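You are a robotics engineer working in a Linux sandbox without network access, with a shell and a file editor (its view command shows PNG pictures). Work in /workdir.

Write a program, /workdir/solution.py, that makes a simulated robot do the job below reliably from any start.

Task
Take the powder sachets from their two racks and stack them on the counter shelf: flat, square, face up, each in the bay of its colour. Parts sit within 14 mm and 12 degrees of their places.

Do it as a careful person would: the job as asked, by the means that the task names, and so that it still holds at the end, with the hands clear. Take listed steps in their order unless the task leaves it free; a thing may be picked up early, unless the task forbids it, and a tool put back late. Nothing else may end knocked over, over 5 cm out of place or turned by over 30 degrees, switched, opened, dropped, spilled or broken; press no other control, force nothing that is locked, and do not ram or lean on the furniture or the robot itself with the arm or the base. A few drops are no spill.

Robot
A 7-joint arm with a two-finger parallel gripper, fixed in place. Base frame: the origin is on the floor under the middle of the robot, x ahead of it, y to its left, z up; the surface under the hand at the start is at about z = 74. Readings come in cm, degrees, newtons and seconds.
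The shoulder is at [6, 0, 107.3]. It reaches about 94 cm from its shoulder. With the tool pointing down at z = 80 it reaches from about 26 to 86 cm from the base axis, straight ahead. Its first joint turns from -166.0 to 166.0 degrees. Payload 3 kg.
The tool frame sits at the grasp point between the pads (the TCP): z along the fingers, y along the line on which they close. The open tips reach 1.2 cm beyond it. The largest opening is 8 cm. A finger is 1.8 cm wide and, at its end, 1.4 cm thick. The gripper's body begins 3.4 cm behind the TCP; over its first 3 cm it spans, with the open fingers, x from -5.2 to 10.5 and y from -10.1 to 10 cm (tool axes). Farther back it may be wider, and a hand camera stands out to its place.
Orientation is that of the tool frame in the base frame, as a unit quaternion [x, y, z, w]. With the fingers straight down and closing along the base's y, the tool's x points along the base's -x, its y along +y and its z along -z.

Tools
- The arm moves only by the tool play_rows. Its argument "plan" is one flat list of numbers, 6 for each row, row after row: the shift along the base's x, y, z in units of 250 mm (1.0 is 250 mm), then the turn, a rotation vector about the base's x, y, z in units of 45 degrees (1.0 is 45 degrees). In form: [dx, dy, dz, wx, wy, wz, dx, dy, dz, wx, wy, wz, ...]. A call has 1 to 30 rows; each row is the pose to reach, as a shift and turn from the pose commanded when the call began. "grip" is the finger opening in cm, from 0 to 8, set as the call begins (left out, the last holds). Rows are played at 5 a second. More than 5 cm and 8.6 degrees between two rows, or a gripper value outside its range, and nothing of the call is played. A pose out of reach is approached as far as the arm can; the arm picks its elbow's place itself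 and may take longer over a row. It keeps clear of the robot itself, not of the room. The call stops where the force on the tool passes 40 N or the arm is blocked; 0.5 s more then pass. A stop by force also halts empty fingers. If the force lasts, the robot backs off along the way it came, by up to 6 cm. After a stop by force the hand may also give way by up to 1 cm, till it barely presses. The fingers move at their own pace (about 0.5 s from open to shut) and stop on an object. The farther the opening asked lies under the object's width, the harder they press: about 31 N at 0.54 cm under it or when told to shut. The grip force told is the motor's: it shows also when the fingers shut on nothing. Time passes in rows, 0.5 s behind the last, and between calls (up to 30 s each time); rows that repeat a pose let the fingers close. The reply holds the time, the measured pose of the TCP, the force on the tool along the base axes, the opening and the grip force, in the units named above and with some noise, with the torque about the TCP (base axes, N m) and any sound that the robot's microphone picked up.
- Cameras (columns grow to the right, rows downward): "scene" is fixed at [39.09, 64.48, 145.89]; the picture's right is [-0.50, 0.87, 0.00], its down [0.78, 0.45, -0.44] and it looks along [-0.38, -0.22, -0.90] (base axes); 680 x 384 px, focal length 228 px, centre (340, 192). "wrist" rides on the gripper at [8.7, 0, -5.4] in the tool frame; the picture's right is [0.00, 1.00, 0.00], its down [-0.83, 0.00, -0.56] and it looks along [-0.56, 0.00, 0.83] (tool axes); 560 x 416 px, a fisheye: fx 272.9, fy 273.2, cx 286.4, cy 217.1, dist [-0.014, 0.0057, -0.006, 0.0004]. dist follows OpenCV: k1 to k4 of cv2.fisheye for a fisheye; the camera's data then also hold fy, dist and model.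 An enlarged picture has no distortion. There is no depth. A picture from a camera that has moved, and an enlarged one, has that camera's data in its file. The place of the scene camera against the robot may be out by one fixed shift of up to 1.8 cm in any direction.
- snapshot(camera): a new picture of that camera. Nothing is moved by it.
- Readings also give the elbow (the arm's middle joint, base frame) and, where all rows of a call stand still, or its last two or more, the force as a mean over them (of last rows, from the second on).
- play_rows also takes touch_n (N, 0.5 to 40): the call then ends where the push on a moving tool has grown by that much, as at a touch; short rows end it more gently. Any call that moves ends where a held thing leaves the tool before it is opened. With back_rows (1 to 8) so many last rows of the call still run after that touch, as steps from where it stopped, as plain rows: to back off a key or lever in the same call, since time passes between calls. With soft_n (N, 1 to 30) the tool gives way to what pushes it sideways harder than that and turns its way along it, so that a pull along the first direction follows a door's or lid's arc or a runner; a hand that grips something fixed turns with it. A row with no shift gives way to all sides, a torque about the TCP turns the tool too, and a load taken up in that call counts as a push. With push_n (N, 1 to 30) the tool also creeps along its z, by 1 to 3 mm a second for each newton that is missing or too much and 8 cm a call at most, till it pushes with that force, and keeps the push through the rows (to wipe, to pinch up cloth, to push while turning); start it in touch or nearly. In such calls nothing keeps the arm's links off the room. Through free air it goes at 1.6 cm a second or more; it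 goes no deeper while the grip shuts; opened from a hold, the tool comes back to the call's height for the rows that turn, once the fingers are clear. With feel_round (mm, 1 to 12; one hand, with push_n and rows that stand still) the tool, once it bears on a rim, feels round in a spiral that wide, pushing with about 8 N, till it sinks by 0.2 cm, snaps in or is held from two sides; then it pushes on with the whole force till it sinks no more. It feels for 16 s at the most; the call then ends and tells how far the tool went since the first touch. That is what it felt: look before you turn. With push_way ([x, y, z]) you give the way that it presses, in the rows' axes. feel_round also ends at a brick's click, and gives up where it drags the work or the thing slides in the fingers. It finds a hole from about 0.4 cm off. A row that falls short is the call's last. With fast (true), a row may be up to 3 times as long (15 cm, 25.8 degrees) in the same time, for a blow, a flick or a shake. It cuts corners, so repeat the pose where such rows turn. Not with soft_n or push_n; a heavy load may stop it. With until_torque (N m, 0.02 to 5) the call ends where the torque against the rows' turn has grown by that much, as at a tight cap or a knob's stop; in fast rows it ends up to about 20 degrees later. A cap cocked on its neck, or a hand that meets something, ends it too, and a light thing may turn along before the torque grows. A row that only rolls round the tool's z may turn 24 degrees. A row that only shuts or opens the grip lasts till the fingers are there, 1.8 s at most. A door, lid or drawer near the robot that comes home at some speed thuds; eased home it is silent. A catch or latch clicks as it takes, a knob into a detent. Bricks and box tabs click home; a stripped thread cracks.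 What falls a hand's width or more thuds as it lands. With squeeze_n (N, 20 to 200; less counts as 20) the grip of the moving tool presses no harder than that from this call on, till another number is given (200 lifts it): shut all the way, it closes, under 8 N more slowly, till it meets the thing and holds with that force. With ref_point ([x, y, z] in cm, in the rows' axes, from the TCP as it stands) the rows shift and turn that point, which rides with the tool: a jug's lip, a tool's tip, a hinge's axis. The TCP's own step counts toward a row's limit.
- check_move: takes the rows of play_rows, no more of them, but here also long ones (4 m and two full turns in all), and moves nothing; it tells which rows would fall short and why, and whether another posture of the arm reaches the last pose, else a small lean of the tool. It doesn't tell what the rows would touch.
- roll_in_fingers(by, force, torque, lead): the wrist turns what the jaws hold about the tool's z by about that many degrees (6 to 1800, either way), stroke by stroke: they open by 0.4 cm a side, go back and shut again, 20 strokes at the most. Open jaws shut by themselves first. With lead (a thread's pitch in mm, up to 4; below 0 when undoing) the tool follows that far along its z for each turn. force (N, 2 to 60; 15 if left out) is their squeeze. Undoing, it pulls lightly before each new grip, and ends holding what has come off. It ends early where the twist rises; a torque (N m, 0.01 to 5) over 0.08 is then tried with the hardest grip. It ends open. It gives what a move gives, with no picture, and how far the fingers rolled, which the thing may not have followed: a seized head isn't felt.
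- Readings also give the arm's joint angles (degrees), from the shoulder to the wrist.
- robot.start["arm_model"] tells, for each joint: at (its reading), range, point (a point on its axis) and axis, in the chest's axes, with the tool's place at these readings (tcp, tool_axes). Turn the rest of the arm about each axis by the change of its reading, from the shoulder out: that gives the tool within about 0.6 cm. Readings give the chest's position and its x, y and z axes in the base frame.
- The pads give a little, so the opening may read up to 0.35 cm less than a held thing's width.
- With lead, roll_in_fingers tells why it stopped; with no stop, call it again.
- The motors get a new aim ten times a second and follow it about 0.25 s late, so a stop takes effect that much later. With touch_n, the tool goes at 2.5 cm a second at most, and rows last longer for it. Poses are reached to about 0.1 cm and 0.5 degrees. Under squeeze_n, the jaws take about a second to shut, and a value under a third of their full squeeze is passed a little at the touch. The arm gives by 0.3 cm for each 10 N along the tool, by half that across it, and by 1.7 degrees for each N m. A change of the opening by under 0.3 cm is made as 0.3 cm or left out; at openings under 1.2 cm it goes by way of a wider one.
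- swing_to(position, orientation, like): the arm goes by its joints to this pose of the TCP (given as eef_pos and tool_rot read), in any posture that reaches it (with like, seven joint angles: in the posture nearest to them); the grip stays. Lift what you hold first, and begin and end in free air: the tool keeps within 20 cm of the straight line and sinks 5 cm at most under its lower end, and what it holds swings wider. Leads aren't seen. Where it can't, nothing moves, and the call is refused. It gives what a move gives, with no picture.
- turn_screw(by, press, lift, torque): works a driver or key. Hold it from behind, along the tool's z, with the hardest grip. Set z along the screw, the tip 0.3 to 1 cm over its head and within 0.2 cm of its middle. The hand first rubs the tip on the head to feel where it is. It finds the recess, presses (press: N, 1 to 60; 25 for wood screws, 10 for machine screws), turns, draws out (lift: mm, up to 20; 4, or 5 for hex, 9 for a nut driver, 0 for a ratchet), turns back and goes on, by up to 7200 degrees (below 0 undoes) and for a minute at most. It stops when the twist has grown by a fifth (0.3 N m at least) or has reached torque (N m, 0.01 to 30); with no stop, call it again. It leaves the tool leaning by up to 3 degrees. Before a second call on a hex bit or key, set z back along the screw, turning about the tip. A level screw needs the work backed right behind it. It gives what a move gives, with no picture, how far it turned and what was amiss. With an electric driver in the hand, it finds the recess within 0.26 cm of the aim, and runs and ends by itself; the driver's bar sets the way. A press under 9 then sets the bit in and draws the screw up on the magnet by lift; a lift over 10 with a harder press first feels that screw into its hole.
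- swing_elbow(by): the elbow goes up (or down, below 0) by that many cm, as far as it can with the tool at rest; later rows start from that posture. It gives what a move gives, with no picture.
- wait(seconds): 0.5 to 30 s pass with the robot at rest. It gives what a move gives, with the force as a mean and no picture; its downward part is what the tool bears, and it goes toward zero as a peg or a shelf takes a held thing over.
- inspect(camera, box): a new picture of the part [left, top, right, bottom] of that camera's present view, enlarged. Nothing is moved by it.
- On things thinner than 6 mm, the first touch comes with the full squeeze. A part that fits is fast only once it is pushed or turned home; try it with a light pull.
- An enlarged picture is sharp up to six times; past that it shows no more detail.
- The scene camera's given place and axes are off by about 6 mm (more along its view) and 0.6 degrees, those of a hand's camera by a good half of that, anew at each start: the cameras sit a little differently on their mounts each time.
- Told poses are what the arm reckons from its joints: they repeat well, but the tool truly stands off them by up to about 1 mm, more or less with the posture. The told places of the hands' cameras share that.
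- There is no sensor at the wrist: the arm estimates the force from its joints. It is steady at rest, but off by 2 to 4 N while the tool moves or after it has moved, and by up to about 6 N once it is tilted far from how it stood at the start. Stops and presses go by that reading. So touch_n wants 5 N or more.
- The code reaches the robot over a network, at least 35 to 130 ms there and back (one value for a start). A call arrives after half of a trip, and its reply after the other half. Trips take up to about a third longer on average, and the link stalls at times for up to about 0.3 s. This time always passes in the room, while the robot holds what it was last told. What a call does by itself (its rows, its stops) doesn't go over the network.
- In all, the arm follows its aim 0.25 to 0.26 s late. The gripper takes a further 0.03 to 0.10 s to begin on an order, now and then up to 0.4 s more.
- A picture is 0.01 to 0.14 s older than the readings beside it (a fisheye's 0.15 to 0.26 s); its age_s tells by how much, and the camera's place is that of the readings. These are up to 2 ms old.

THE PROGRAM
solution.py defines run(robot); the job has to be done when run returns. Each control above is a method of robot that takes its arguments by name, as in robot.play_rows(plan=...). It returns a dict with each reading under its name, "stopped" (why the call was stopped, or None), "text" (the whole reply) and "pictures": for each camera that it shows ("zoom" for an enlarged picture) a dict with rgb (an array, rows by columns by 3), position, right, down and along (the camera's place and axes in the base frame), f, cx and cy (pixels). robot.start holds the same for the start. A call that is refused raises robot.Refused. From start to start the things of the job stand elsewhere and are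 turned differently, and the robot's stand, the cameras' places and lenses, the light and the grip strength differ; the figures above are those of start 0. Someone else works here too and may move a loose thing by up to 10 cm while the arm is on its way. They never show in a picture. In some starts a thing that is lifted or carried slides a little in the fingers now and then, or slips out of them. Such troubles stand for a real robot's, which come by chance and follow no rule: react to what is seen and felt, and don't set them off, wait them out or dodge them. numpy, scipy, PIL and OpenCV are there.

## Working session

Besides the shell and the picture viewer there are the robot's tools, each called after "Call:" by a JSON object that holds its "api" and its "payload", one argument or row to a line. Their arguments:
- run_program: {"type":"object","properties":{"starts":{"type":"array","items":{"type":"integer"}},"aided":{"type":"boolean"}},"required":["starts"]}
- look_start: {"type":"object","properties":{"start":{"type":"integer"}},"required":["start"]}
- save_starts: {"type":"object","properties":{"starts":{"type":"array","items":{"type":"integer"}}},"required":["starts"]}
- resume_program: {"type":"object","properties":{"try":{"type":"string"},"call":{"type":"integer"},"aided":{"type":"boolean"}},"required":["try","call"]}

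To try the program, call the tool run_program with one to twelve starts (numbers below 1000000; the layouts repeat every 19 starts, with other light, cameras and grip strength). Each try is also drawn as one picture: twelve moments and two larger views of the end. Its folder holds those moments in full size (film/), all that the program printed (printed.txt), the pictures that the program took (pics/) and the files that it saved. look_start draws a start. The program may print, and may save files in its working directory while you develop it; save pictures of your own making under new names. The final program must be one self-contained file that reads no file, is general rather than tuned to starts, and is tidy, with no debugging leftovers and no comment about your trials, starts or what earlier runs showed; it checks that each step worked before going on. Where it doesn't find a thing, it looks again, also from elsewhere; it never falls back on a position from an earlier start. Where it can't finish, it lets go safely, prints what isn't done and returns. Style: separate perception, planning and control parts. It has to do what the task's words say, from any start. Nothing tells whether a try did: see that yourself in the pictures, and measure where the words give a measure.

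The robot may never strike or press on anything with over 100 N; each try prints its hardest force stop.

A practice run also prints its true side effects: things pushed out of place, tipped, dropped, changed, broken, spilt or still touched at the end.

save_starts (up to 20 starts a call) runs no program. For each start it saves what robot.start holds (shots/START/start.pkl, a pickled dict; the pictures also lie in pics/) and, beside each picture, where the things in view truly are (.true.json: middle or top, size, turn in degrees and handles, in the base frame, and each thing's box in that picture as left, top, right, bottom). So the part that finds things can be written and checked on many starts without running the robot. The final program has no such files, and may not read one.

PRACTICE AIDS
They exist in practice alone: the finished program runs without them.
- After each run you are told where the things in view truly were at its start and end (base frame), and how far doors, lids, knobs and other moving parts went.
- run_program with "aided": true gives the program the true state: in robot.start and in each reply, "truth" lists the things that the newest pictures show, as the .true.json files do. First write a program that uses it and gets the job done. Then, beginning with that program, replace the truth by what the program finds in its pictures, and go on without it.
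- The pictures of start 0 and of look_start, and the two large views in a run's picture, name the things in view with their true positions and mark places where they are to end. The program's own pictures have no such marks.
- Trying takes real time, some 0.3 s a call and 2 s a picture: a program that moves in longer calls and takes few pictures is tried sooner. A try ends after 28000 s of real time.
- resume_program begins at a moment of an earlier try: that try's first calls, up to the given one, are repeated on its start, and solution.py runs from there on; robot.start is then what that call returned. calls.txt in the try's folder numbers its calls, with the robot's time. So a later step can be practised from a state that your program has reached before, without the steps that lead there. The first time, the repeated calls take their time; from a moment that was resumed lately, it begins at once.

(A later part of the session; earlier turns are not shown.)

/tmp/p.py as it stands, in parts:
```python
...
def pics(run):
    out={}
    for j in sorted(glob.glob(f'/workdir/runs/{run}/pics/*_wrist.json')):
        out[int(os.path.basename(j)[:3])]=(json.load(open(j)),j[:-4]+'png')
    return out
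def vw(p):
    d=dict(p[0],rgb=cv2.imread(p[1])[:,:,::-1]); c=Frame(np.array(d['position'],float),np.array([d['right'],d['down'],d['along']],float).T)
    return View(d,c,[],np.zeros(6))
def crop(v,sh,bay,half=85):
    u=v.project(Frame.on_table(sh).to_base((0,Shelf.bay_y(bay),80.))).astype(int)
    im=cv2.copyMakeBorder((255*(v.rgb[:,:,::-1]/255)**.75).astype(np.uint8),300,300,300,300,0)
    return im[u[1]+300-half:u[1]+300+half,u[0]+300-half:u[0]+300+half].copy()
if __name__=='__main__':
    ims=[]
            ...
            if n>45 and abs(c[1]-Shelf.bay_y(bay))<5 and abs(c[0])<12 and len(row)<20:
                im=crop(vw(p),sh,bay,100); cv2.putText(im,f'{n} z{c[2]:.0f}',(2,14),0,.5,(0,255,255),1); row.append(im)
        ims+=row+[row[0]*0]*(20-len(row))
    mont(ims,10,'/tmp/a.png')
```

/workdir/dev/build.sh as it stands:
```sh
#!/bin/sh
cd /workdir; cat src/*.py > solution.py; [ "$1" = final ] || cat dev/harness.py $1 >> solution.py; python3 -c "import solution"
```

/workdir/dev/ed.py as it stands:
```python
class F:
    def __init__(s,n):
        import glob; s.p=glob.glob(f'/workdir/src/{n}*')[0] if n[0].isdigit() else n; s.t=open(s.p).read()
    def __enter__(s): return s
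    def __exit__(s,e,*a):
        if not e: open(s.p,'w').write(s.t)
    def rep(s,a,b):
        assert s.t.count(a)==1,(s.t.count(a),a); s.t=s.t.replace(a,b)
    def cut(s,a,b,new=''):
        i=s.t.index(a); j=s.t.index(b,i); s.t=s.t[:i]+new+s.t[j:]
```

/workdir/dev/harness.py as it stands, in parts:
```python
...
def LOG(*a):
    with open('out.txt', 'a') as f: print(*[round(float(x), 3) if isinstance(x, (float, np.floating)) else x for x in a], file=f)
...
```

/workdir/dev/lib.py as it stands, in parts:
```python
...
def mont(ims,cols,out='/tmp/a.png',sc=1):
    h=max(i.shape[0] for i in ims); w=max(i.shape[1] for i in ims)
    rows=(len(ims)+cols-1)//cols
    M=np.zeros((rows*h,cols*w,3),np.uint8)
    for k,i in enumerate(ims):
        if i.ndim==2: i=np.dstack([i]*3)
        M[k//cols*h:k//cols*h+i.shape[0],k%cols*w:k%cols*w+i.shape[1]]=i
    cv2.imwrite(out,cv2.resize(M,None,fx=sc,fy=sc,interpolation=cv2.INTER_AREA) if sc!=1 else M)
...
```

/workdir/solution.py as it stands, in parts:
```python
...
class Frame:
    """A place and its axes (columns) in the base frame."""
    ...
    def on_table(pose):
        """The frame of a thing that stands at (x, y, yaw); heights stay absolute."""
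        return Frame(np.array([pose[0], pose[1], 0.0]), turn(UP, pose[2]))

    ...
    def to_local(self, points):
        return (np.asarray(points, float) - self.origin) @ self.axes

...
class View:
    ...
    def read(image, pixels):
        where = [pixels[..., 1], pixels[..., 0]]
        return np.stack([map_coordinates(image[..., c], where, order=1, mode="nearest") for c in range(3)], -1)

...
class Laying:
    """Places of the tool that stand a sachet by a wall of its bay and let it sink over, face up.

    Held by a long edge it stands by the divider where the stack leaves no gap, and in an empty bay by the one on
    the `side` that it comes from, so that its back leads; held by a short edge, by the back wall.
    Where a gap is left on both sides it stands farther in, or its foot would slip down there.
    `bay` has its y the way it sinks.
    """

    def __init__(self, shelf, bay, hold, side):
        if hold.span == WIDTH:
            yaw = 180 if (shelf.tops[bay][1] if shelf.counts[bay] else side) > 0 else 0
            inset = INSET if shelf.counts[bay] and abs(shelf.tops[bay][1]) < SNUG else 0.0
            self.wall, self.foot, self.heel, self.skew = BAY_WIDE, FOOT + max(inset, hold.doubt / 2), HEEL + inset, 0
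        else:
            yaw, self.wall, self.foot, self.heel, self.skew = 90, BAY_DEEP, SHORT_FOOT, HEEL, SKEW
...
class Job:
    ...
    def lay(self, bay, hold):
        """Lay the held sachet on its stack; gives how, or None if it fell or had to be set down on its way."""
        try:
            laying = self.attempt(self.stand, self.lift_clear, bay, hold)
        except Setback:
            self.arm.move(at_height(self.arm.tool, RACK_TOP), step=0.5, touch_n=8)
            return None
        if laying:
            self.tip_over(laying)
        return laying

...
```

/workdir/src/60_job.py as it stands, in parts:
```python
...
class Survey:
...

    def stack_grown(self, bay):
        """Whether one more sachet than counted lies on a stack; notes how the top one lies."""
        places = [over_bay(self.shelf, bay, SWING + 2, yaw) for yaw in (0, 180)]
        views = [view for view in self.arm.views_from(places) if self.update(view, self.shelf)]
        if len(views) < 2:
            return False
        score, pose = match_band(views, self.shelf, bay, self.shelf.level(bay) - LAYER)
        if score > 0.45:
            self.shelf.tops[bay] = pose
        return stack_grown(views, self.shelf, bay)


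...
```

```bash
cd /workdir; for d in runs/090*; do grep "^TT\|Error\|SETB\|grown\|plan_nudge" $d/out.txt | sed 's/TT layer //; s/before //; s/after //; s/True/T/; s/stack_grown/sg/; s/plan_nudge.*/nudge/' | cut -c1-50 | tr '\n' ';'; echo; done
```

```text
1 0.0 0.705 x 0.182 T;2 -0.705 0.4 x 0.2 T;3 -0.4 -0.354 x -0.674 False;sg T;nudge;3 -0.0 -0.0 x 0.031 T;1 -0.0 0.7 x -0.2 T;2 0.7 0.805 x -0.179 T;3 -0.805 -1.2 x -0.9 False;sg False;sg False;sg False;sg False;sg False;sg False;sg False;!! SETBACK the fingers met something on their way ;sg False;!! SETBACK the hand did not get to it;sg False;sg T;3 0.0 0.0 x -0.5 T;1 0.0 0.5 x 0.1 T;2 -0.5 0.513 x -0.487 T;3 0.513 0.8 x -0.3 T;4 -0.8 0.6 x 0.0 T;5 -0.6 0.4 x 0.3 T;6 0.4 0.1 x 0.0 T;4 -0.505 0.6 x -0.4 T;5 0.6 -0.4 x -0.1 False;sg T;5 0.0 0.0 x -0.1 T;6 -0.4 0.426 x -0.478 T;4 0.397 0.4 x 0.3 T;5 -0.4 0.294 x 0.116 T;6 -0.294 0.525 x -0.473 T;sg T;6 -0.0 -0.0 x -0.573 T;sg T;6 0.0 -0.0 x 0.1 T;sg T;6 -0.0 -0.0 x -0.379 T;
1 0.0 0.7 x 0.2 T;2 -0.7 0.5 x 0.6 T;3 -0.5 0.5 x 0.7 T;1 -0.0 0.6 x 0.2 T;2 0.6 0.8 x 0.021 T;3 -0.8 -1.2 x -0.7 False;sg False;sg False;sg False;sg False;sg T;3 0.0 0.0 x -0.3 T;1 0.0 0.6 x 0.2 T;2 -0.6 0.5 x 0.1 T;3 0.5 -0.9 x 0.1 False;sg T;3 0.0 0.0 x 0.376 T;!! SETBACK it slipped back into its slot;4 -0.9 0.492 x 0.313 T;5 -0.492 0.105 x 0.197 T;6 0.105 0.3 x -0.008 T;4 -0.8 0.697 x 0.118 T;5 0.697 0.397 x 0.11 T;6 -0.397 -1.2 x 0.3 False;sg False;sg False;sg False;sg False;!! SETBACK it fell and lies where the fingers can';4 0.5 0.205 x 0.195 T;5 -0.205 0.6 x 0.3 T;6 -0.6 0.4 x -0.1 T;sg False;!! SETBACK it fell and lies where the fingers can';sg False;!! SETBACK it fell and lies where the fingers can';sg T;6 0.0 0.0 x -0.113 T;sg T;6 0.0 0.0 x -0.008 T;sg T;5 -0.0 -0.0 x -0.476 T;
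1 0.0 0.7 x 0.1 T;2 -0.7 0.5 x -0.7 T;3 -0.5 0.492 x -0.313 T;1 -0.0 0.6 x 0.0 T;2 0.6 0.794 x 0.221 T;3 -0.794 -1.2 x -0.7 False;sg False;sg False;sg False;sg False;sg False;sg False;sg False;sg False;sg T;3 0.0 0.0 x -0.3 T;1 0.0 0.5 x 0.0 T;2 -0.5 0.1 x -0.2 T;3 0.1 0.415 x 0.279 T;4 -0.415 0.6 x -0.3 T;5 -0.6 0.5 x 0.9 T;6 0.5 0.205 x -0.195 T;4 -0.6 0.397 x 0.11 T;5 0.397 0.397 x 0.11 T;6 -0.397 0.5 x -0.4 T;4 0.492 0.3 x 0.0 T;5 -0.3 0.21 x -0.395 T;nudge;6 -0.21 0.902 x -0.076 T;sg T;6 0.0 0.0 x -0.2 T;sg T;6 0.0 -0.0 x 0.005 T;sg T;6 0.0 0.0 x -0.4 T;
```

```bash
cd /workdir; cat > /tmp/e.py <<'E'
exec(open('dev/ed.py').read())
with F('40') as f:
    f.rep('''    `bay` has its y the way it sinks.
''','''    Where a gap is left on both sides it stands farther in, or its foot would slip down there.
    `bay` has its y the way it sinks.
''')
with F('60') as f:
    f.rep('''stack; gives how, or None if it fell or had to be set down where the hand was."""''','''stack; gives how, or None if it fell or had to be set down on its way."""''')
E
python3 /tmp/e.py; cp -r src src_v16; dev/build.sh final; cp solution.py final_v16.py; echo long: $(awk 'length>120' solution.py | wc -l) leftovers: $(grep -c "open(\|pickle\|truth\|spy\|_stress\|LOG(" solution.py); grep -n "^SNUG,\|^FLATTEST" solution.py
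```

```text
long: 0 leftovers: 0
798:SNUG, INSET = 0.45, 1.5         # a stack's least offset toward the divider; by how much the foot keeps off a gap
799:FLATTEST = 30.0                 # slope to which a finger follows a sinking sachet
```

Call:
{"api": "run_program", "payload": {
  "starts": [66,67,68,69,70,71,72,73,74,75],
  "aided": false
}}

```text
start 66: the program ran to its end; ended at 790 s after 445 calls; force stops 0; side effects: none; picture: runs/091_start66/film.png
truly, at the start (base frame, cm): washing powder sachet middle [10.5, 63.5, 79.3], turned 0.0 degrees; washing powder sachet middle [12.8, 66.1, 79.3], turned 0.0 degrees; washing powder sachet middle [15.1, 68.8, 79.3], turned 0.0 degrees; washing powder sachet middle [17.4, 71.4, 79.3], turned 0.0 degrees; washing powder sachet middle [19.7, 74.1, 79.3], turned 0.0 degrees; washing powder sachet middle [21.9, 76.7, 79.3], turned 0.0 degrees; washing powder sachet middle [24.2, 79.4, 79.3], turned 0.0 degrees; washing powder sachet middle [26.5, 82.0, 79.3], turned 0.0 degrees; washing powder sachet middle [28.8, 84.7, 79.3], turned 0.0 degrees; washing powder sachet middle [58.5, 19.9, 79.3], turned -45.0 degrees; washing powder sachet middle [61.4, 21.9, 79.3], turned -45.0 degrees; washing powder sachet middle [64.3, 23.8, 79.3], turned -45.0 degrees; washing powder sachet middle [67.2, 25.8, 79.3], turned -45.0 degrees; washing powder sachet middle [70.1, 27.7, 79.3], turned -45.0 degrees; washing powder sachet middle [73.1, 29.7, 79.3], turned -45.0 degrees; washing powder sachet middle [76.0, 31.7, 79.3], turned -45.0 degrees
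truly, at the end (base frame, cm): washing powder sachet middle [35.4, 58.7, 78.4], turned 135.0 degrees; washing powder sachet middle [43.5, 50.2, 78.4], turned 134.0 degrees; washing powder sachet middle [53.0, 40.9, 82.7], turned -45.0 degrees; washing powder sachet middle [43.6, 50.2, 77.0], turned 135.0 degrees; washing powder sachet middle [36.4, 58.2, 77.0], turned 133.0 degrees; washing powder sachet middle [35.3, 58.8, 75.5], turned 135.0 degrees; washing powder sachet middle [53.2, 41.0, 79.8], turned -45.0 degrees; washing powder sachet middle [44.0, 50.3, 75.5], turned 135.0 degrees; washing powder sachet middle [52.6, 40.9, 78.4], turned -44.0 degrees; washing powder sachet middle [35.2, 58.9, 82.7], turned 135.0 degrees; washing powder sachet middle [43.8, 50.6, 82.7], turned 135.0 degrees; washing powder sachet middle [35.2, 58.9, 81.3], turned 135.0 degrees; washing powder sachet middle [43.5, 50.1, 81.3], turned 135.0 degrees; washing powder sachet middle [52.9, 41.2, 75.5], turned -45.0 degrees; washing powder sachet middle [44.1, 50.9, 79.8], turned 135.0 degrees; washing powder sachet middle [35.8, 59.0, 79.8], turned 135.0 degrees
Done: 18 sachets are stacked.

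start 67: the program ran to its end; ended at 765 s after 438 calls; force stops 0; side effects: none; picture: runs/091_start67/film.png
truly, at the start (base frame, cm): washing powder sachet middle [13.8, 60.9, 79.3], turned 0.0 degrees; washing powder sachet middle [15.9, 63.7, 79.3], turned 0.0 degrees; washing powder sachet middle [18.0, 66.5, 79.3], turned 0.0 degrees; washing powder sachet middle [20.0, 69.3, 79.3], turned 0.0 degrees; washing powder sachet middle [22.1, 72.1, 79.3], turned 0.0 degrees; washing powder sachet middle [24.2, 75.0, 79.3], turned 0.0 degrees; washing powder sachet middle [26.3, 77.8, 79.3], turned 0.0 degrees; washing powder sachet middle [28.3, 80.6, 79.3], turned 0.0 degrees; washing powder sachet middle [30.4, 83.4, 79.3], turned 0.0 degrees; washing powder sachet middle [57.4, 14.1, 79.3], turned 0.0 degrees; washing powder sachet middle [59.4, 17.0, 79.3], turned 0.0 degrees; washing powder sachet middle [61.4, 19.9, 79.3], turned 0.0 degrees; washing powder sachet middle [63.4, 22.7, 79.3], turned 0.0 degrees; washing powder sachet middle [65.4, 25.6, 79.3], turned 0.0 degrees; washing powder sachet middle [67.4, 28.5, 79.3], turned 0.0 degrees; washing powder sachet middle [69.3, 31.4, 79.3], turned 0.0 degrees
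truly, at the end (base frame, cm): washing powder sachet middle [31.8, 55.5, 78.4], turned 134.0 degrees; washing powder sachet middle [40.0, 46.9, 78.4], turned 134.0 degrees; washing powder sachet middle [49.4, 37.0, 82.7], turned -45.0 degrees; washing powder sachet middle [40.9, 47.1, 76.9], turned 135.0 degrees; washing powder sachet middle [31.7, 55.4, 77.0], turned 135.0 degrees; washing powder sachet middle [49.9, 37.7, 81.3], turned -45.0 degrees; washing powder sachet middle [49.6, 37.4, 79.8], turned -45.0 degrees; washing powder sachet middle [40.7, 47.0, 75.5], turned 135.0 degrees; washing powder sachet middle [49.6, 37.4, 78.4], turned -45.0 degrees; washing powder sachet middle [31.6, 55.4, 82.8], turned 135.0 degrees; washing powder sachet middle [40.4, 47.2, 82.7], turned 135.0 degrees; washing powder sachet middle [32.2, 55.1, 81.3], turned 134.0 degrees; washing powder sachet middle [49.5, 37.5, 76.9], turned -45.0 degrees; washing powder sachet middle [40.4, 46.5, 81.3], turned 134.0 degrees; washing powder sachet middle [49.4, 38.0, 75.5], turned -45.0 degrees; washing powder sachet middle [32.4, 56.1, 79.9], turned 135.0 degrees
Done: 18 sachets are stacked.

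start 68: the program ran to its end; ended at 758 s after 424 calls; force stops 0; side effects: none; picture: runs/091_start68/film.png
truly, at the start (base frame, cm): washing powder sachet middle [25.4, 47.2, 79.3], turned -45.0 degrees; washing powder sachet middle [28.2, 49.3, 79.3], turned -45.0 degrees; washing powder sachet middle [31.0, 51.4, 79.3], turned -45.0 degrees; washing powder sachet middle [33.9, 53.4, 79.3], turned -45.0 degrees; washing powder sachet middle [36.7, 55.5, 79.3], turned -45.0 degrees; washing powder sachet middle [39.5, 57.6, 79.3], turned -45.0 degrees; washing powder sachet middle [42.3, 59.6, 79.3], turned -45.0 degrees; washing powder sachet middle [45.2, 61.7, 79.3], turned -45.0 degrees; washing powder sachet middle [48.0, 63.7, 79.3], turned -45.0 degrees; washing powder sachet middle [71.0, -7.3, 79.3], turned -45.0 degrees; washing powder sachet middle [73.0, -4.4, 79.3], turned -45.0 degrees; washing powder sachet middle [74.9, -1.4, 79.3], turned -45.0 degrees; washing powder sachet middle [76.8, 1.5, 79.3], turned -45.0 degrees; washing powder sachet middle [78.7, 4.4, 79.3], turned -45.0 degrees; washing powder sachet middle [80.6, 7.3, 79.3], turned -45.0 degrees; washing powder sachet middle [82.5, 10.3, 79.3], turned -45.0 degrees
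truly, at the end (base frame, cm): washing powder sachet middle [46.2, 34.6, 78.4], turned 135.0 degrees; washing powder sachet middle [54.2, 25.5, 78.4], turned 135.0 degrees; washing powder sachet middle [63.8, 16.3, 82.7], turned -45.0 degrees; washing powder sachet middle [54.7, 25.9, 77.0], turned 135.0 degrees; washing powder sachet middle [46.4, 34.7, 77.0], turned 135.0 degrees; washing powder sachet middle [64.1, 16.6, 81.3], turned -45.0 degrees; washing powder sachet middle [46.3, 34.4, 75.5], turned 135.0 degrees; washing powder sachet middle [63.7, 16.2, 79.8], turned -45.0 degrees; washing powder sachet middle [54.8, 25.7, 75.5], turned 135.0 degrees; washing powder sachet middle [64.0, 16.4, 78.4], turned -45.0 degrees; washing powder sachet middle [46.3, 34.2, 82.8], turned 136.0 degrees; washing powder sachet middle [54.3, 25.8, 82.7], turned 135.0 degrees; washing powder sachet middle [46.1, 34.2, 81.3], turned 134.0 degrees; washing powder sachet middle [63.6, 16.2, 77.0], turned -45.0 degrees; washing powder sachet middle [54.3, 25.4, 81.3], turned 135.0 degrees; washing powder sachet middle [63.7, 16.7, 75.5], turned -45.0 degrees
Done: 18 sachets are stacked.

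start 69: the program ran to its end; ended at 751 s after 453 calls; force stops 0; side effects: none; picture: runs/091_start69/film.png
truly, at the start (base frame, cm): washing powder sachet middle [33.6, 45.4, 79.3], turned 0.0 degrees; washing powder sachet middle [37.0, 44.6, 79.3], turned 0.0 degrees; washing powder sachet middle [40.4, 43.8, 79.3], turned 0.0 degrees; washing powder sachet middle [43.9, 43.1, 79.3], turned 0.0 degrees; washing powder sachet middle [47.3, 42.3, 79.3], turned 0.0 degrees; washing powder sachet middle [50.7, 41.5, 79.3], turned 0.0 degrees; washing powder sachet middle [54.1, 40.7, 79.3], turned 0.0 degrees; washing powder sachet middle [57.5, 39.9, 79.3], turned 0.0 degrees; washing powder sachet middle [60.9, 39.1, 79.3], turned 0.0 degrees; washing powder sachet middle [33.8, -23.3, 79.3], turned -90.0 degrees; washing powder sachet middle [37.3, -23.4, 79.3], turned -90.0 degrees; washing powder sachet middle [40.8, -23.5, 79.3], turned -90.0 degrees; washing powder sachet middle [44.3, -23.7, 79.3], turned -90.0 degrees; washing powder sachet middle [47.8, -23.8, 79.3], turned -90.0 degrees; washing powder sachet middle [51.3, -23.9, 79.3], turned -90.0 degrees; washing powder sachet middle [54.8, -24.0, 79.3], turned -90.0 degrees
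truly, at the end (base frame, cm): washing powder sachet middle [46.6, 21.8, 78.4], turned 89.0 degrees; washing powder sachet middle [46.6, 9.6, 78.4], turned 90.0 degrees; washing powder sachet middle [46.3, -3.7, 82.7], turned -90.0 degrees; washing powder sachet middle [47.2, 8.3, 77.0], turned 89.0 degrees; washing powder sachet middle [46.5, 21.7, 77.0], turned 90.0 degrees; washing powder sachet middle [46.8, -3.6, 81.3], turned -90.0 degrees; washing powder sachet middle [46.3, -3.6, 79.8], turned -90.0 degrees; washing powder sachet middle [46.5, -2.8, 78.4], turned -91.0 degrees; washing powder sachet middle [46.8, 21.8, 82.7], turned 90.0 degrees; washing powder sachet middle [46.8, 9.3, 82.7], turned 89.0 degrees; washing powder sachet middle [47.1, 21.4, 81.3], turned 90.0 degrees; washing powder sachet middle [46.6, 9.3, 81.3], turned -93.0 degrees; washing powder sachet middle [47.2, 9.6, 79.8], turned 87.0 degrees; washing powder sachet middle [47.4, 21.8, 79.9], turned 89.0 degrees; counter shelf middle [46.7, 9.0, 79.5], turned -90.0 degrees; slotted sachet rack middle [47.8, -23.8, 76.7], turned -92.0 degrees
Done: 18 sachets are stacked.

start 70: the program ran to its end; ended at 1468 s after 781 calls; force stops 0; side effects: none; picture: runs/091_start70/film.png
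truly, at the start (base frame, cm): washing powder sachet middle [5.3, 64.1, 79.3], turned 135.0 degrees; washing powder sachet middle [8.3, 66.0, 79.3], turned 135.0 degrees; washing powder sachet middle [11.2, 67.9, 79.3], turned 135.0 degrees; washing powder sachet middle [14.1, 69.8, 79.3], turned 135.0 degrees; washing powder sachet middle [17.1, 71.8, 79.3], turned 135.0 degrees; washing powder sachet middle [20.0, 73.7, 79.3], turned 135.0 degrees; washing powder sachet middle [22.9, 75.6, 79.3], turned 135.0 degrees; washing powder sachet middle [25.8, 77.5, 79.3], turned 135.0 degrees; washing powder sachet middle [28.8, 79.4, 79.3], turned 135.0 degrees; washing powder sachet middle [57.9, 19.2, 79.3], turned -45.0 degrees; washing powder sachet middle [60.5, 21.6, 79.3], turned -45.0 degrees; washing powder sachet middle [63.1, 24.0, 79.3], turned -45.0 degrees; washing powder sachet middle [65.7, 26.4, 79.3], turned -45.0 degrees; washing powder sachet middle [68.2, 28.7, 79.3], turned -45.0 degrees; washing powder sachet middle [70.8, 31.1, 79.3], turned -45.0 degrees; washing powder sachet middle [73.4, 33.5, 79.3], turned -45.0 degrees
truly, at the end (base frame, cm): washing powder sachet middle [31.2, 56.6, 78.4], turned 135.0 degrees; washing powder sachet middle [48.5, 38.5, 82.8], turned -45.0 degrees; washing powder sachet middle [40.4, 46.8, 75.5], turned 135.0 degrees; washing powder sachet middle [31.0, 56.3, 77.0], turned 135.0 degrees; washing powder sachet middle [48.4, 38.7, 81.3], turned -45.0 degrees; washing powder sachet middle [48.4, 38.0, 79.9], turned -45.0 degrees; washing powder sachet middle [36.5, 50.9, 79.6], turned -45.0 degrees; washing powder sachet middle [48.7, 38.9, 78.4], turned -46.0 degrees; washing powder sachet middle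 [30.7, 56.6, 82.7], turned 135.0 degrees; washing powder sachet middle [40.4, 47.1, 81.3], turned -45.0 degrees; washing powder sachet middle [30.9, 56.5, 81.3], turned 135.0 degrees; washing powder sachet middle [40.3, 46.9, 79.9], turned -45.0 degrees; washing powder sachet middle [48.7, 38.5, 75.5], turned -45.0 degrees; washing powder sachet middle [40.6, 47.2, 78.4], turned -45.0 degrees; washing powder sachet middle [30.7, 56.4, 79.9], turned 135.0 degrees; counter shelf middle [39.8, 47.5, 79.5], turned -45.0 degrees
Not done: the purple sachet from slot 9 of the left rack: it fell and was not found again
Not done: a fallen purple sachet: it fell and lies where the fingers can't get at it

start 71: the program ran to its end; ended at 787 s after 453 calls; force stops 0; side effects: none; picture: runs/091_start71/film.png
truly, at the start (base frame, cm): washing powder sachet middle [11.2, 54.0, 79.3], turned 0.0 degrees; washing powder sachet middle [14.0, 56.1, 79.3], turned 0.0 degrees; washing powder sachet middle [16.7, 58.3, 79.3], turned 0.0 degrees; washing powder sachet middle [19.4, 60.5, 79.3], turned 0.0 degrees; washing powder sachet middle [22.2, 62.7, 79.3], turned 0.0 degrees; washing powder sachet middle [24.9, 64.8, 79.3], turned 0.0 degrees; washing powder sachet middle [27.7, 67.0, 79.3], turned 0.0 degrees; washing powder sachet middle [30.4, 69.2, 79.3], turned 0.0 degrees; washing powder sachet middle [33.2, 71.4, 79.3], turned 0.0 degrees; washing powder sachet middle [57.2, 5.4, 79.3], turned -45.0 degrees; washing powder sachet middle [60.1, 7.2, 79.3], turned -45.0 degrees; washing powder sachet middle [63.1, 9.1, 79.3], turned -45.0 degrees; washing powder sachet middle [66.1, 11.0, 79.3], turned -45.0 degrees; washing powder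 sachet middle [69.0, 12.9, 79.3], turned -45.0 degrees; washing powder sachet middle [72.0, 14.7, 79.3], turned -45.0 degrees; washing powder sachet middle [74.9, 16.6, 79.3], turned -45.0 degrees
truly, at the end (base frame, cm): washing powder sachet middle [35.3, 44.9, 78.4], turned 134.0 degrees; washing powder sachet middle [44.0, 36.7, 78.4], turned 134.0 degrees; washing powder sachet middle [52.3, 27.6, 82.7], turned 133.0 degrees; washing powder sachet middle [43.9, 36.3, 77.0], turned 135.0 degrees; washing powder sachet middle [35.6, 45.0, 77.0], turned 135.0 degrees; washing powder sachet middle [52.4, 27.7, 81.3], turned 134.0 degrees; washing powder sachet middle [35.4, 44.8, 75.5], turned 135.0 degrees; washing powder sachet middle [53.0, 27.6, 79.8], turned -44.0 degrees; washing powder sachet middle [43.9, 36.1, 75.5], turned 135.0 degrees; washing powder sachet middle [53.1, 26.8, 78.4], turned -45.0 degrees; washing powder sachet middle [35.2, 44.7, 82.8], turned 135.0 degrees; washing powder sachet middle [44.1, 35.6, 82.8], turned 131.0 degrees; washing powder sachet middle [35.3, 44.9, 81.3], turned 135.0 degrees; washing powder sachet middle [52.0, 27.8, 77.0], turned -45.0 degrees; washing powder sachet middle [43.9, 36.0, 81.3], turned 133.0 degrees; washing powder sachet middle [44.3, 36.9, 79.9], turned 135.0 degrees
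Done: 18 sachets are stacked.

start 72: the program ran to its end; ended at 744 s after 427 calls; force stops 0; side effects: none; picture: runs/091_start72/film.png
truly, at the start (base frame, cm): washing powder sachet middle [12.0, 52.0, 79.3], turned 0.0 degrees; washing powder sachet middle [14.4, 54.6, 79.3], turned 0.0 degrees; washing powder sachet middle [16.8, 57.2, 79.3], turned 0.0 degrees; washing powder sachet middle [19.1, 59.8, 79.3], turned 0.0 degrees; washing powder sachet middle [21.5, 62.3, 79.3], turned 0.0 degrees; washing powder sachet middle [23.9, 64.9, 79.3], turned 0.0 degrees; washing powder sachet middle [26.2, 67.5, 79.3], turned 0.0 degrees; washing powder sachet middle [28.6, 70.1, 79.3], turned 0.0 degrees; washing powder sachet middle [31.0, 72.6, 79.3], turned 0.0 degrees; washing powder sachet middle [62.7, 14.7, 79.3], turned 0.0 degrees; washing powder sachet middle [65.1, 17.2, 79.3], turned 0.0 degrees; washing powder sachet middle [67.5, 19.7, 79.3], turned 0.0 degrees; washing powder sachet middle [69.9, 22.3, 79.3], turned 0.0 degrees; washing powder sachet middle [72.4, 24.8, 79.3], turned 0.0 degrees; washing powder sachet middle [74.8, 27.3, 79.3], turned 0.0 degrees; washing powder sachet middle [77.2, 29.8, 79.3], turned 0.0 degrees
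truly, at the end (base frame, cm): washing powder sachet middle [32.1, 48.8, 78.4], turned 135.0 degrees; washing powder sachet middle [40.0, 39.8, 78.4], turned 135.0 degrees; washing powder sachet middle [49.6, 30.2, 82.7], turned -45.0 degrees; washing powder sachet middle [41.2, 38.6, 76.9], turned 135.0 degrees; washing powder sachet middle [49.7, 30.6, 81.3], turned -46.0 degrees; washing powder sachet middle [32.2, 48.5, 75.5], turned 135.0 degrees; washing powder sachet middle [49.9, 30.5, 79.8], turned -45.0 degrees; washing powder sachet middle [49.5, 30.2, 78.4], turned -45.0 degrees; washing powder sachet middle [31.7, 48.5, 82.8], turned 135.0 degrees; washing powder sachet middle [40.2, 39.8, 82.7], turned 134.0 degrees; washing powder sachet middle [31.9, 48.4, 81.3], turned 135.0 degrees; washing powder sachet middle [40.9, 40.1, 81.3], turned 135.0 degrees; washing powder sachet middle [41.3, 39.7, 79.8], turned 136.0 degrees; washing powder sachet middle [32.4, 49.0, 79.9], turned 135.0 degrees; counter shelf middle [40.8, 39.4, 79.5], turned -45.0 degrees; slotted sachet rack middle [72.8, 25.3, 76.7], turned -44.0 degrees
Done: 18 sachets are stacked.

start 73: the program ran to its end; ended at 760 s after 454 calls; force stops 0; side effects: none; picture: runs/091_start73/film.png
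truly, at the start (base frame, cm): washing powder sachet middle [15.2, 48.8, 79.3], turned -45.0 degrees; washing powder sachet middle [17.4, 51.5, 79.3], turned -45.0 degrees; washing powder sachet middle [19.6, 54.3, 79.3], turned -45.0 degrees; washing powder sachet middle [21.8, 57.0, 79.3], turned -45.0 degrees; washing powder sachet middle [23.9, 59.8, 79.3], turned -45.0 degrees; washing powder sachet middle [26.1, 62.5, 79.3], turned -45.0 degrees; washing powder sachet middle [28.3, 65.2, 79.3], turned -45.0 degrees; washing powder sachet middle [30.5, 68.0, 79.3], turned -45.0 degrees; washing powder sachet middle [32.7, 70.7, 79.3], turned -45.0 degrees; washing powder sachet middle [56.4, 4.9, 79.3], turned 0.0 degrees; washing powder sachet middle [58.8, 7.4, 79.3], turned 0.0 degrees; washing powder sachet middle [61.3, 9.9, 79.3], turned 0.0 degrees; washing powder sachet middle [63.7, 12.4, 79.3], turned 0.0 degrees; washing powder sachet middle [66.2, 14.9, 79.3], turned 0.0 degrees; washing powder sachet middle [68.6, 17.5, 79.3], turned 0.0 degrees; washing powder sachet middle [71.1, 20.0, 79.3], turned 0.0 degrees
truly, at the end (base frame, cm): washing powder sachet middle [35.8, 45.4, 78.4], turned 136.0 degrees; washing powder sachet middle [43.8, 36.5, 78.4], turned 135.0 degrees; washing powder sachet middle [53.1, 26.9, 82.8], turned -44.0 degrees; washing powder sachet middle [44.3, 36.8, 77.0], turned 135.0 degrees; washing powder sachet middle [35.5, 45.1, 77.0], turned 135.0 degrees; washing powder sachet middle [53.5, 27.1, 81.3], turned -45.0 degrees; washing powder sachet middle [53.1, 26.9, 79.9], turned -46.0 degrees; washing powder sachet middle [44.2, 36.5, 75.5], turned 135.0 degrees; washing powder sachet middle [53.3, 26.9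, 78.4], turned -45.0 degrees; washing powder sachet middle [35.5, 44.8, 82.8], turned 135.0 degrees; washing powder sachet middle [44.3, 36.4, 82.8], turned 135.0 degrees; washing powder sachet middle [35.9, 44.6, 81.3], turned 135.0 degrees; washing powder sachet middle [53.0, 26.7, 77.0], turned -44.0 degrees; washing powder sachet middle [43.8, 36.4, 81.3], turned 135.0 degrees; washing powder sachet middle [44.6, 36.5, 79.9], turned 135.0 degrees; washing powder sachet middle [36.3, 45.0, 79.9], turned 136.0 degrees
Done: 18 sachets are stacked.

start 74: the program ran to its end; ended at 780 s after 448 calls; force stops 0; side effects: none; picture: runs/091_start74/film.png
truly, at the start (base frame, cm): washing powder sachet middle [5.5, 50.5, 79.3], turned -45.0 degrees; washing powder sachet middle [8.5, 52.3, 79.3], turned -45.0 degrees; washing powder sachet middle [11.5, 54.1, 79.3], turned -45.0 degrees; washing powder sachet middle [14.5, 55.9, 79.3], turned -45.0 degrees; washing powder sachet middle [17.5, 57.7, 79.3], turned -45.0 degrees; washing powder sachet middle [20.5, 59.5, 79.3], turned -45.0 degrees; washing powder sachet middle [23.5, 61.3, 79.3], turned -45.0 degrees; washing powder sachet middle [26.5, 63.1, 79.3], turned -45.0 degrees; washing powder sachet middle [29.5, 64.9, 79.3], turned -45.0 degrees; washing powder sachet middle [53.0, 3.8, 79.3], turned 0.0 degrees; washing powder sachet middle [55.8, 5.9, 79.3], turned 0.0 degrees; washing powder sachet middle [58.5, 8.0, 79.3], turned 0.0 degrees; washing powder sachet middle [61.3, 10.2, 79.3], turned 0.0 degrees; washing powder sachet middle [64.1, 12.3, 79.3], turned 0.0 degrees; washing powder sachet middle [66.9, 14.4, 79.3], turned 0.0 degrees; washing powder sachet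 middle [69.7, 16.5, 79.3], turned 0.0 degrees
truly, at the end (base frame, cm): washing powder sachet middle [31.8, 41.3, 78.4], turned 136.0 degrees; washing powder sachet middle [40.1, 32.7, 78.4], turned 133.0 degrees; washing powder sachet middle [49.7, 23.2, 82.7], turned -45.0 degrees; washing powder sachet middle [40.1, 32.6, 77.0], turned 135.0 degrees; washing powder sachet middle [32.7, 40.0, 77.0], turned 135.0 degrees; washing powder sachet middle [49.9, 23.7, 81.3], turned -45.0 degrees; washing powder sachet middle [49.7, 23.3, 79.8], turned -45.0 degrees; washing powder sachet middle [40.3, 32.5, 75.5], turned 135.0 degrees; washing powder sachet middle [49.8, 23.5, 78.4], turned -45.0 degrees; washing powder sachet middle [32.6, 40.0, 82.8], turned -45.0 degrees; washing powder sachet middle [40.4, 32.8, 82.7], turned 135.0 degrees; washing powder sachet middle [32.6, 40.3, 81.3], turned -45.0 degrees; washing powder sachet middle [49.5, 23.2, 77.0], turned -45.0 degrees; washing powder sachet middle [40.2, 32.3, 81.3], turned 135.0 degrees; washing powder sachet middle [49.2, 23.3, 75.5], turned -45.0 degrees; washing powder sachet middle [40.5, 33.2, 79.8], turned 135.0 degrees
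Done: 18 sachets are stacked.

start 75: the program ran to its end; ended at 737 s after 424 calls; force stops 0; side effects: none; picture: runs/091_start75/film.png
truly, at the start (base frame, cm): washing powder sachet middle [18.8, 54.2, 79.3], turned 0.0 degrees; washing powder sachet middle [21.3, 56.7, 79.3], turned 0.0 degrees; washing powder sachet middle [23.7, 59.2, 79.3], turned 0.0 degrees; washing powder sachet middle [26.2, 61.7, 79.3], turned 0.0 degrees; washing powder sachet middle [28.7, 64.2, 79.3], turned 0.0 degrees; washing powder sachet middle [31.1, 66.7, 79.3], turned 0.0 degrees; washing powder sachet middle [33.6, 69.2, 79.3], turned 0.0 degrees; washing powder sachet middle [36.0, 71.7, 79.3], turned 0.0 degrees; washing powder sachet middle [38.5, 74.2, 79.3], turned 0.0 degrees; washing powder sachet middle [61.4, 5.3, 79.3], turned 0.0 degrees; washing powder sachet middle [63.8, 7.8, 79.3], turned 0.0 degrees; washing powder sachet middle [66.3, 10.3, 79.3], turned 0.0 degrees; washing powder sachet middle [68.8, 12.7, 79.3], turned 0.0 degrees; washing powder sachet middle [71.2, 15.2, 79.3], turned 0.0 degrees; washing powder sachet middle [73.7, 17.7, 79.3], turned 0.0 degrees; washing powder sachet middle [76.2, 20.2, 79.3], turned 0.0 degrees
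truly, at the end (base frame, cm): washing powder sachet middle [35.3, 45.0, 78.4], turned 136.0 degrees; washing powder sachet middle [53.1, 26.8, 82.7], turned -45.0 degrees; washing powder sachet middle [43.9, 36.4, 77.0], turned 135.0 degrees; washing powder sachet middle [53.4, 27.0, 81.3], turned -45.0 degrees; washing powder sachet middle [35.2, 44.5, 75.5], turned 135.0 degrees; washing powder sachet middle [53.0, 26.7, 79.8], turned -44.0 degrees; washing powder sachet middle [43.9, 36.1, 75.5], turned 135.0 degrees; washing powder sachet middle [52.9, 26.5, 78.4], turned -45.0 degrees; washing powder sachet middle [35.2, 44.8, 82.7], turned 135.0 degrees; washing powder sachet middle [43.7, 36.4, 82.8], turned 135.0 degrees; washing powder sachet middle [35.4, 44.6, 81.3], turned 135.0 degrees; washing powder sachet middle [53.2, 26.9, 76.9], turned -45.0 degrees; washing powder sachet middle [44.1, 35.8, 81.3], turned 134.0 degrees; washing powder sachet middle [44.2, 36.7, 79.9], turned 135.0 degrees; washing powder sachet middle [35.9, 45.5, 79.8], turned 135.0 degrees; counter shelf middle [44.3, 35.9, 79.5], turned -45.0 degrees
Done: 18 sachets are stacked.
```

```bash
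cd /workdir; cmp solution.py final_v16.py && echo same; ls runs/091_start66/film | tr '\n' ' '; cat > /tmp/r.py <<'E'
exec(open('/tmp/p.py').read().split("if __name__")[0])
ims=[]
for s in range(66,76):
    P=pics(f'091_start{s}'); n=max(P); im=(255*(cv2.imread(P[n][1])/255)**.75).astype(np.uint8)[90:350,60:560]
    im=cv2.resize(im,(360,187),interpolation=cv2.INTER_AREA); cv2.putText(im,str(s),(2,16),0,.6,(0,255,255),2); ims.append(im)
mont(ims,5,'/tmp/a.png')
P=pics('091_start70'); sh=np.array([40.3,47.,45.]); F=Frame.on_table(sh); row=[]
for n,p in P.items():
    c=F.to_local(p[0]['position'])
    if n>45 and abs(c[1])<5 and abs(c[0])<12 and len(row)<10:
        im=crop(vw(p),sh,1,90); cv2.putText(im,f'{n} z{c[2]:.0f}',(2,14),0,.5,(0,255,255),1); row.append(im)
a=cv2.imread('/tmp/a.png'); cv2.imwrite('/tmp/a.png',np.vstack([a,np.hstack(row)]))
E
python3 /tmp/r.py; for s in 66 67 68 69 70 71 72 73 74 75; do echo -n "$s:$(grep -c snapshot runs/091_start$s/calls.txt) "; done
```

```text
same
00_0s.png 01_31s.png 02_69s.png 03_96s.png 04_140s.png 05_181s.png 06_255s.png 07_320s.png 08_452s.png 09_565s.png 10_734s.png 11_790s.png 66:105 67:103 68:100 69:117 70:216 71:117 72:101 73:107 74:111 75:100 
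```

View /tmp/a.png

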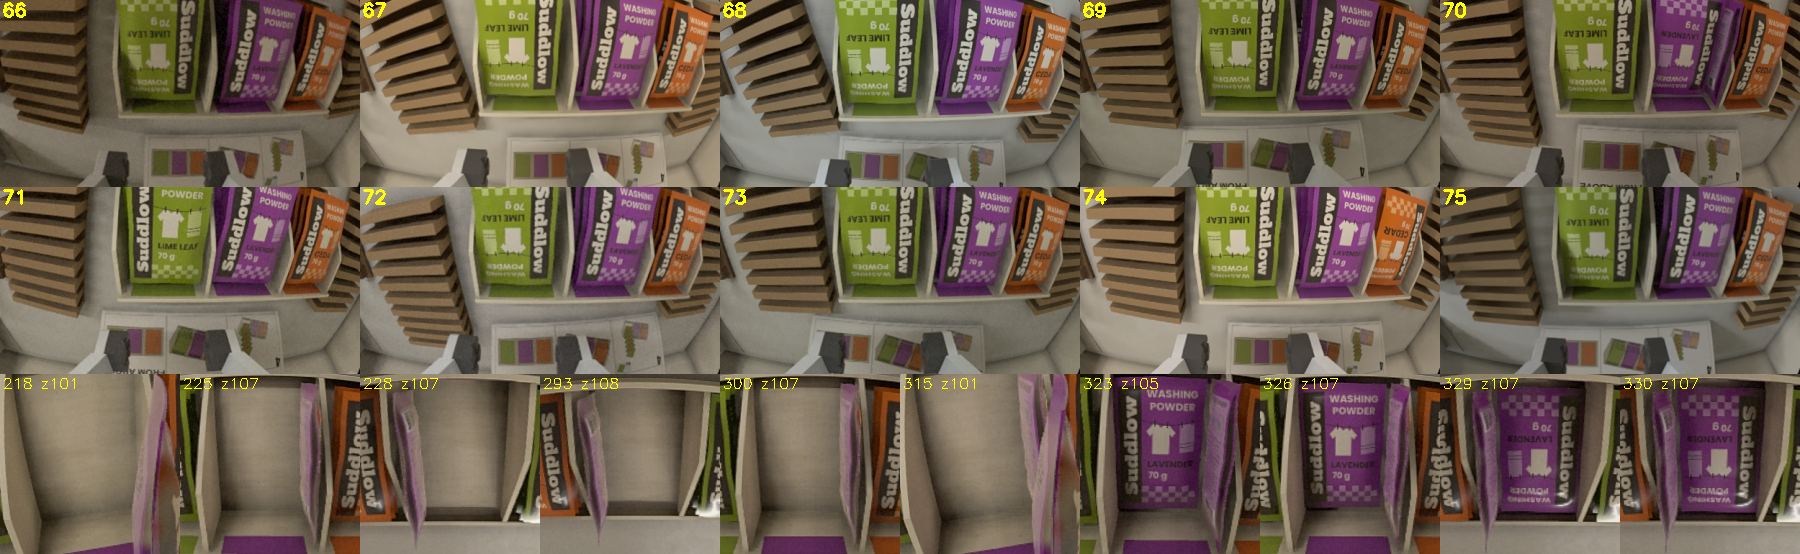

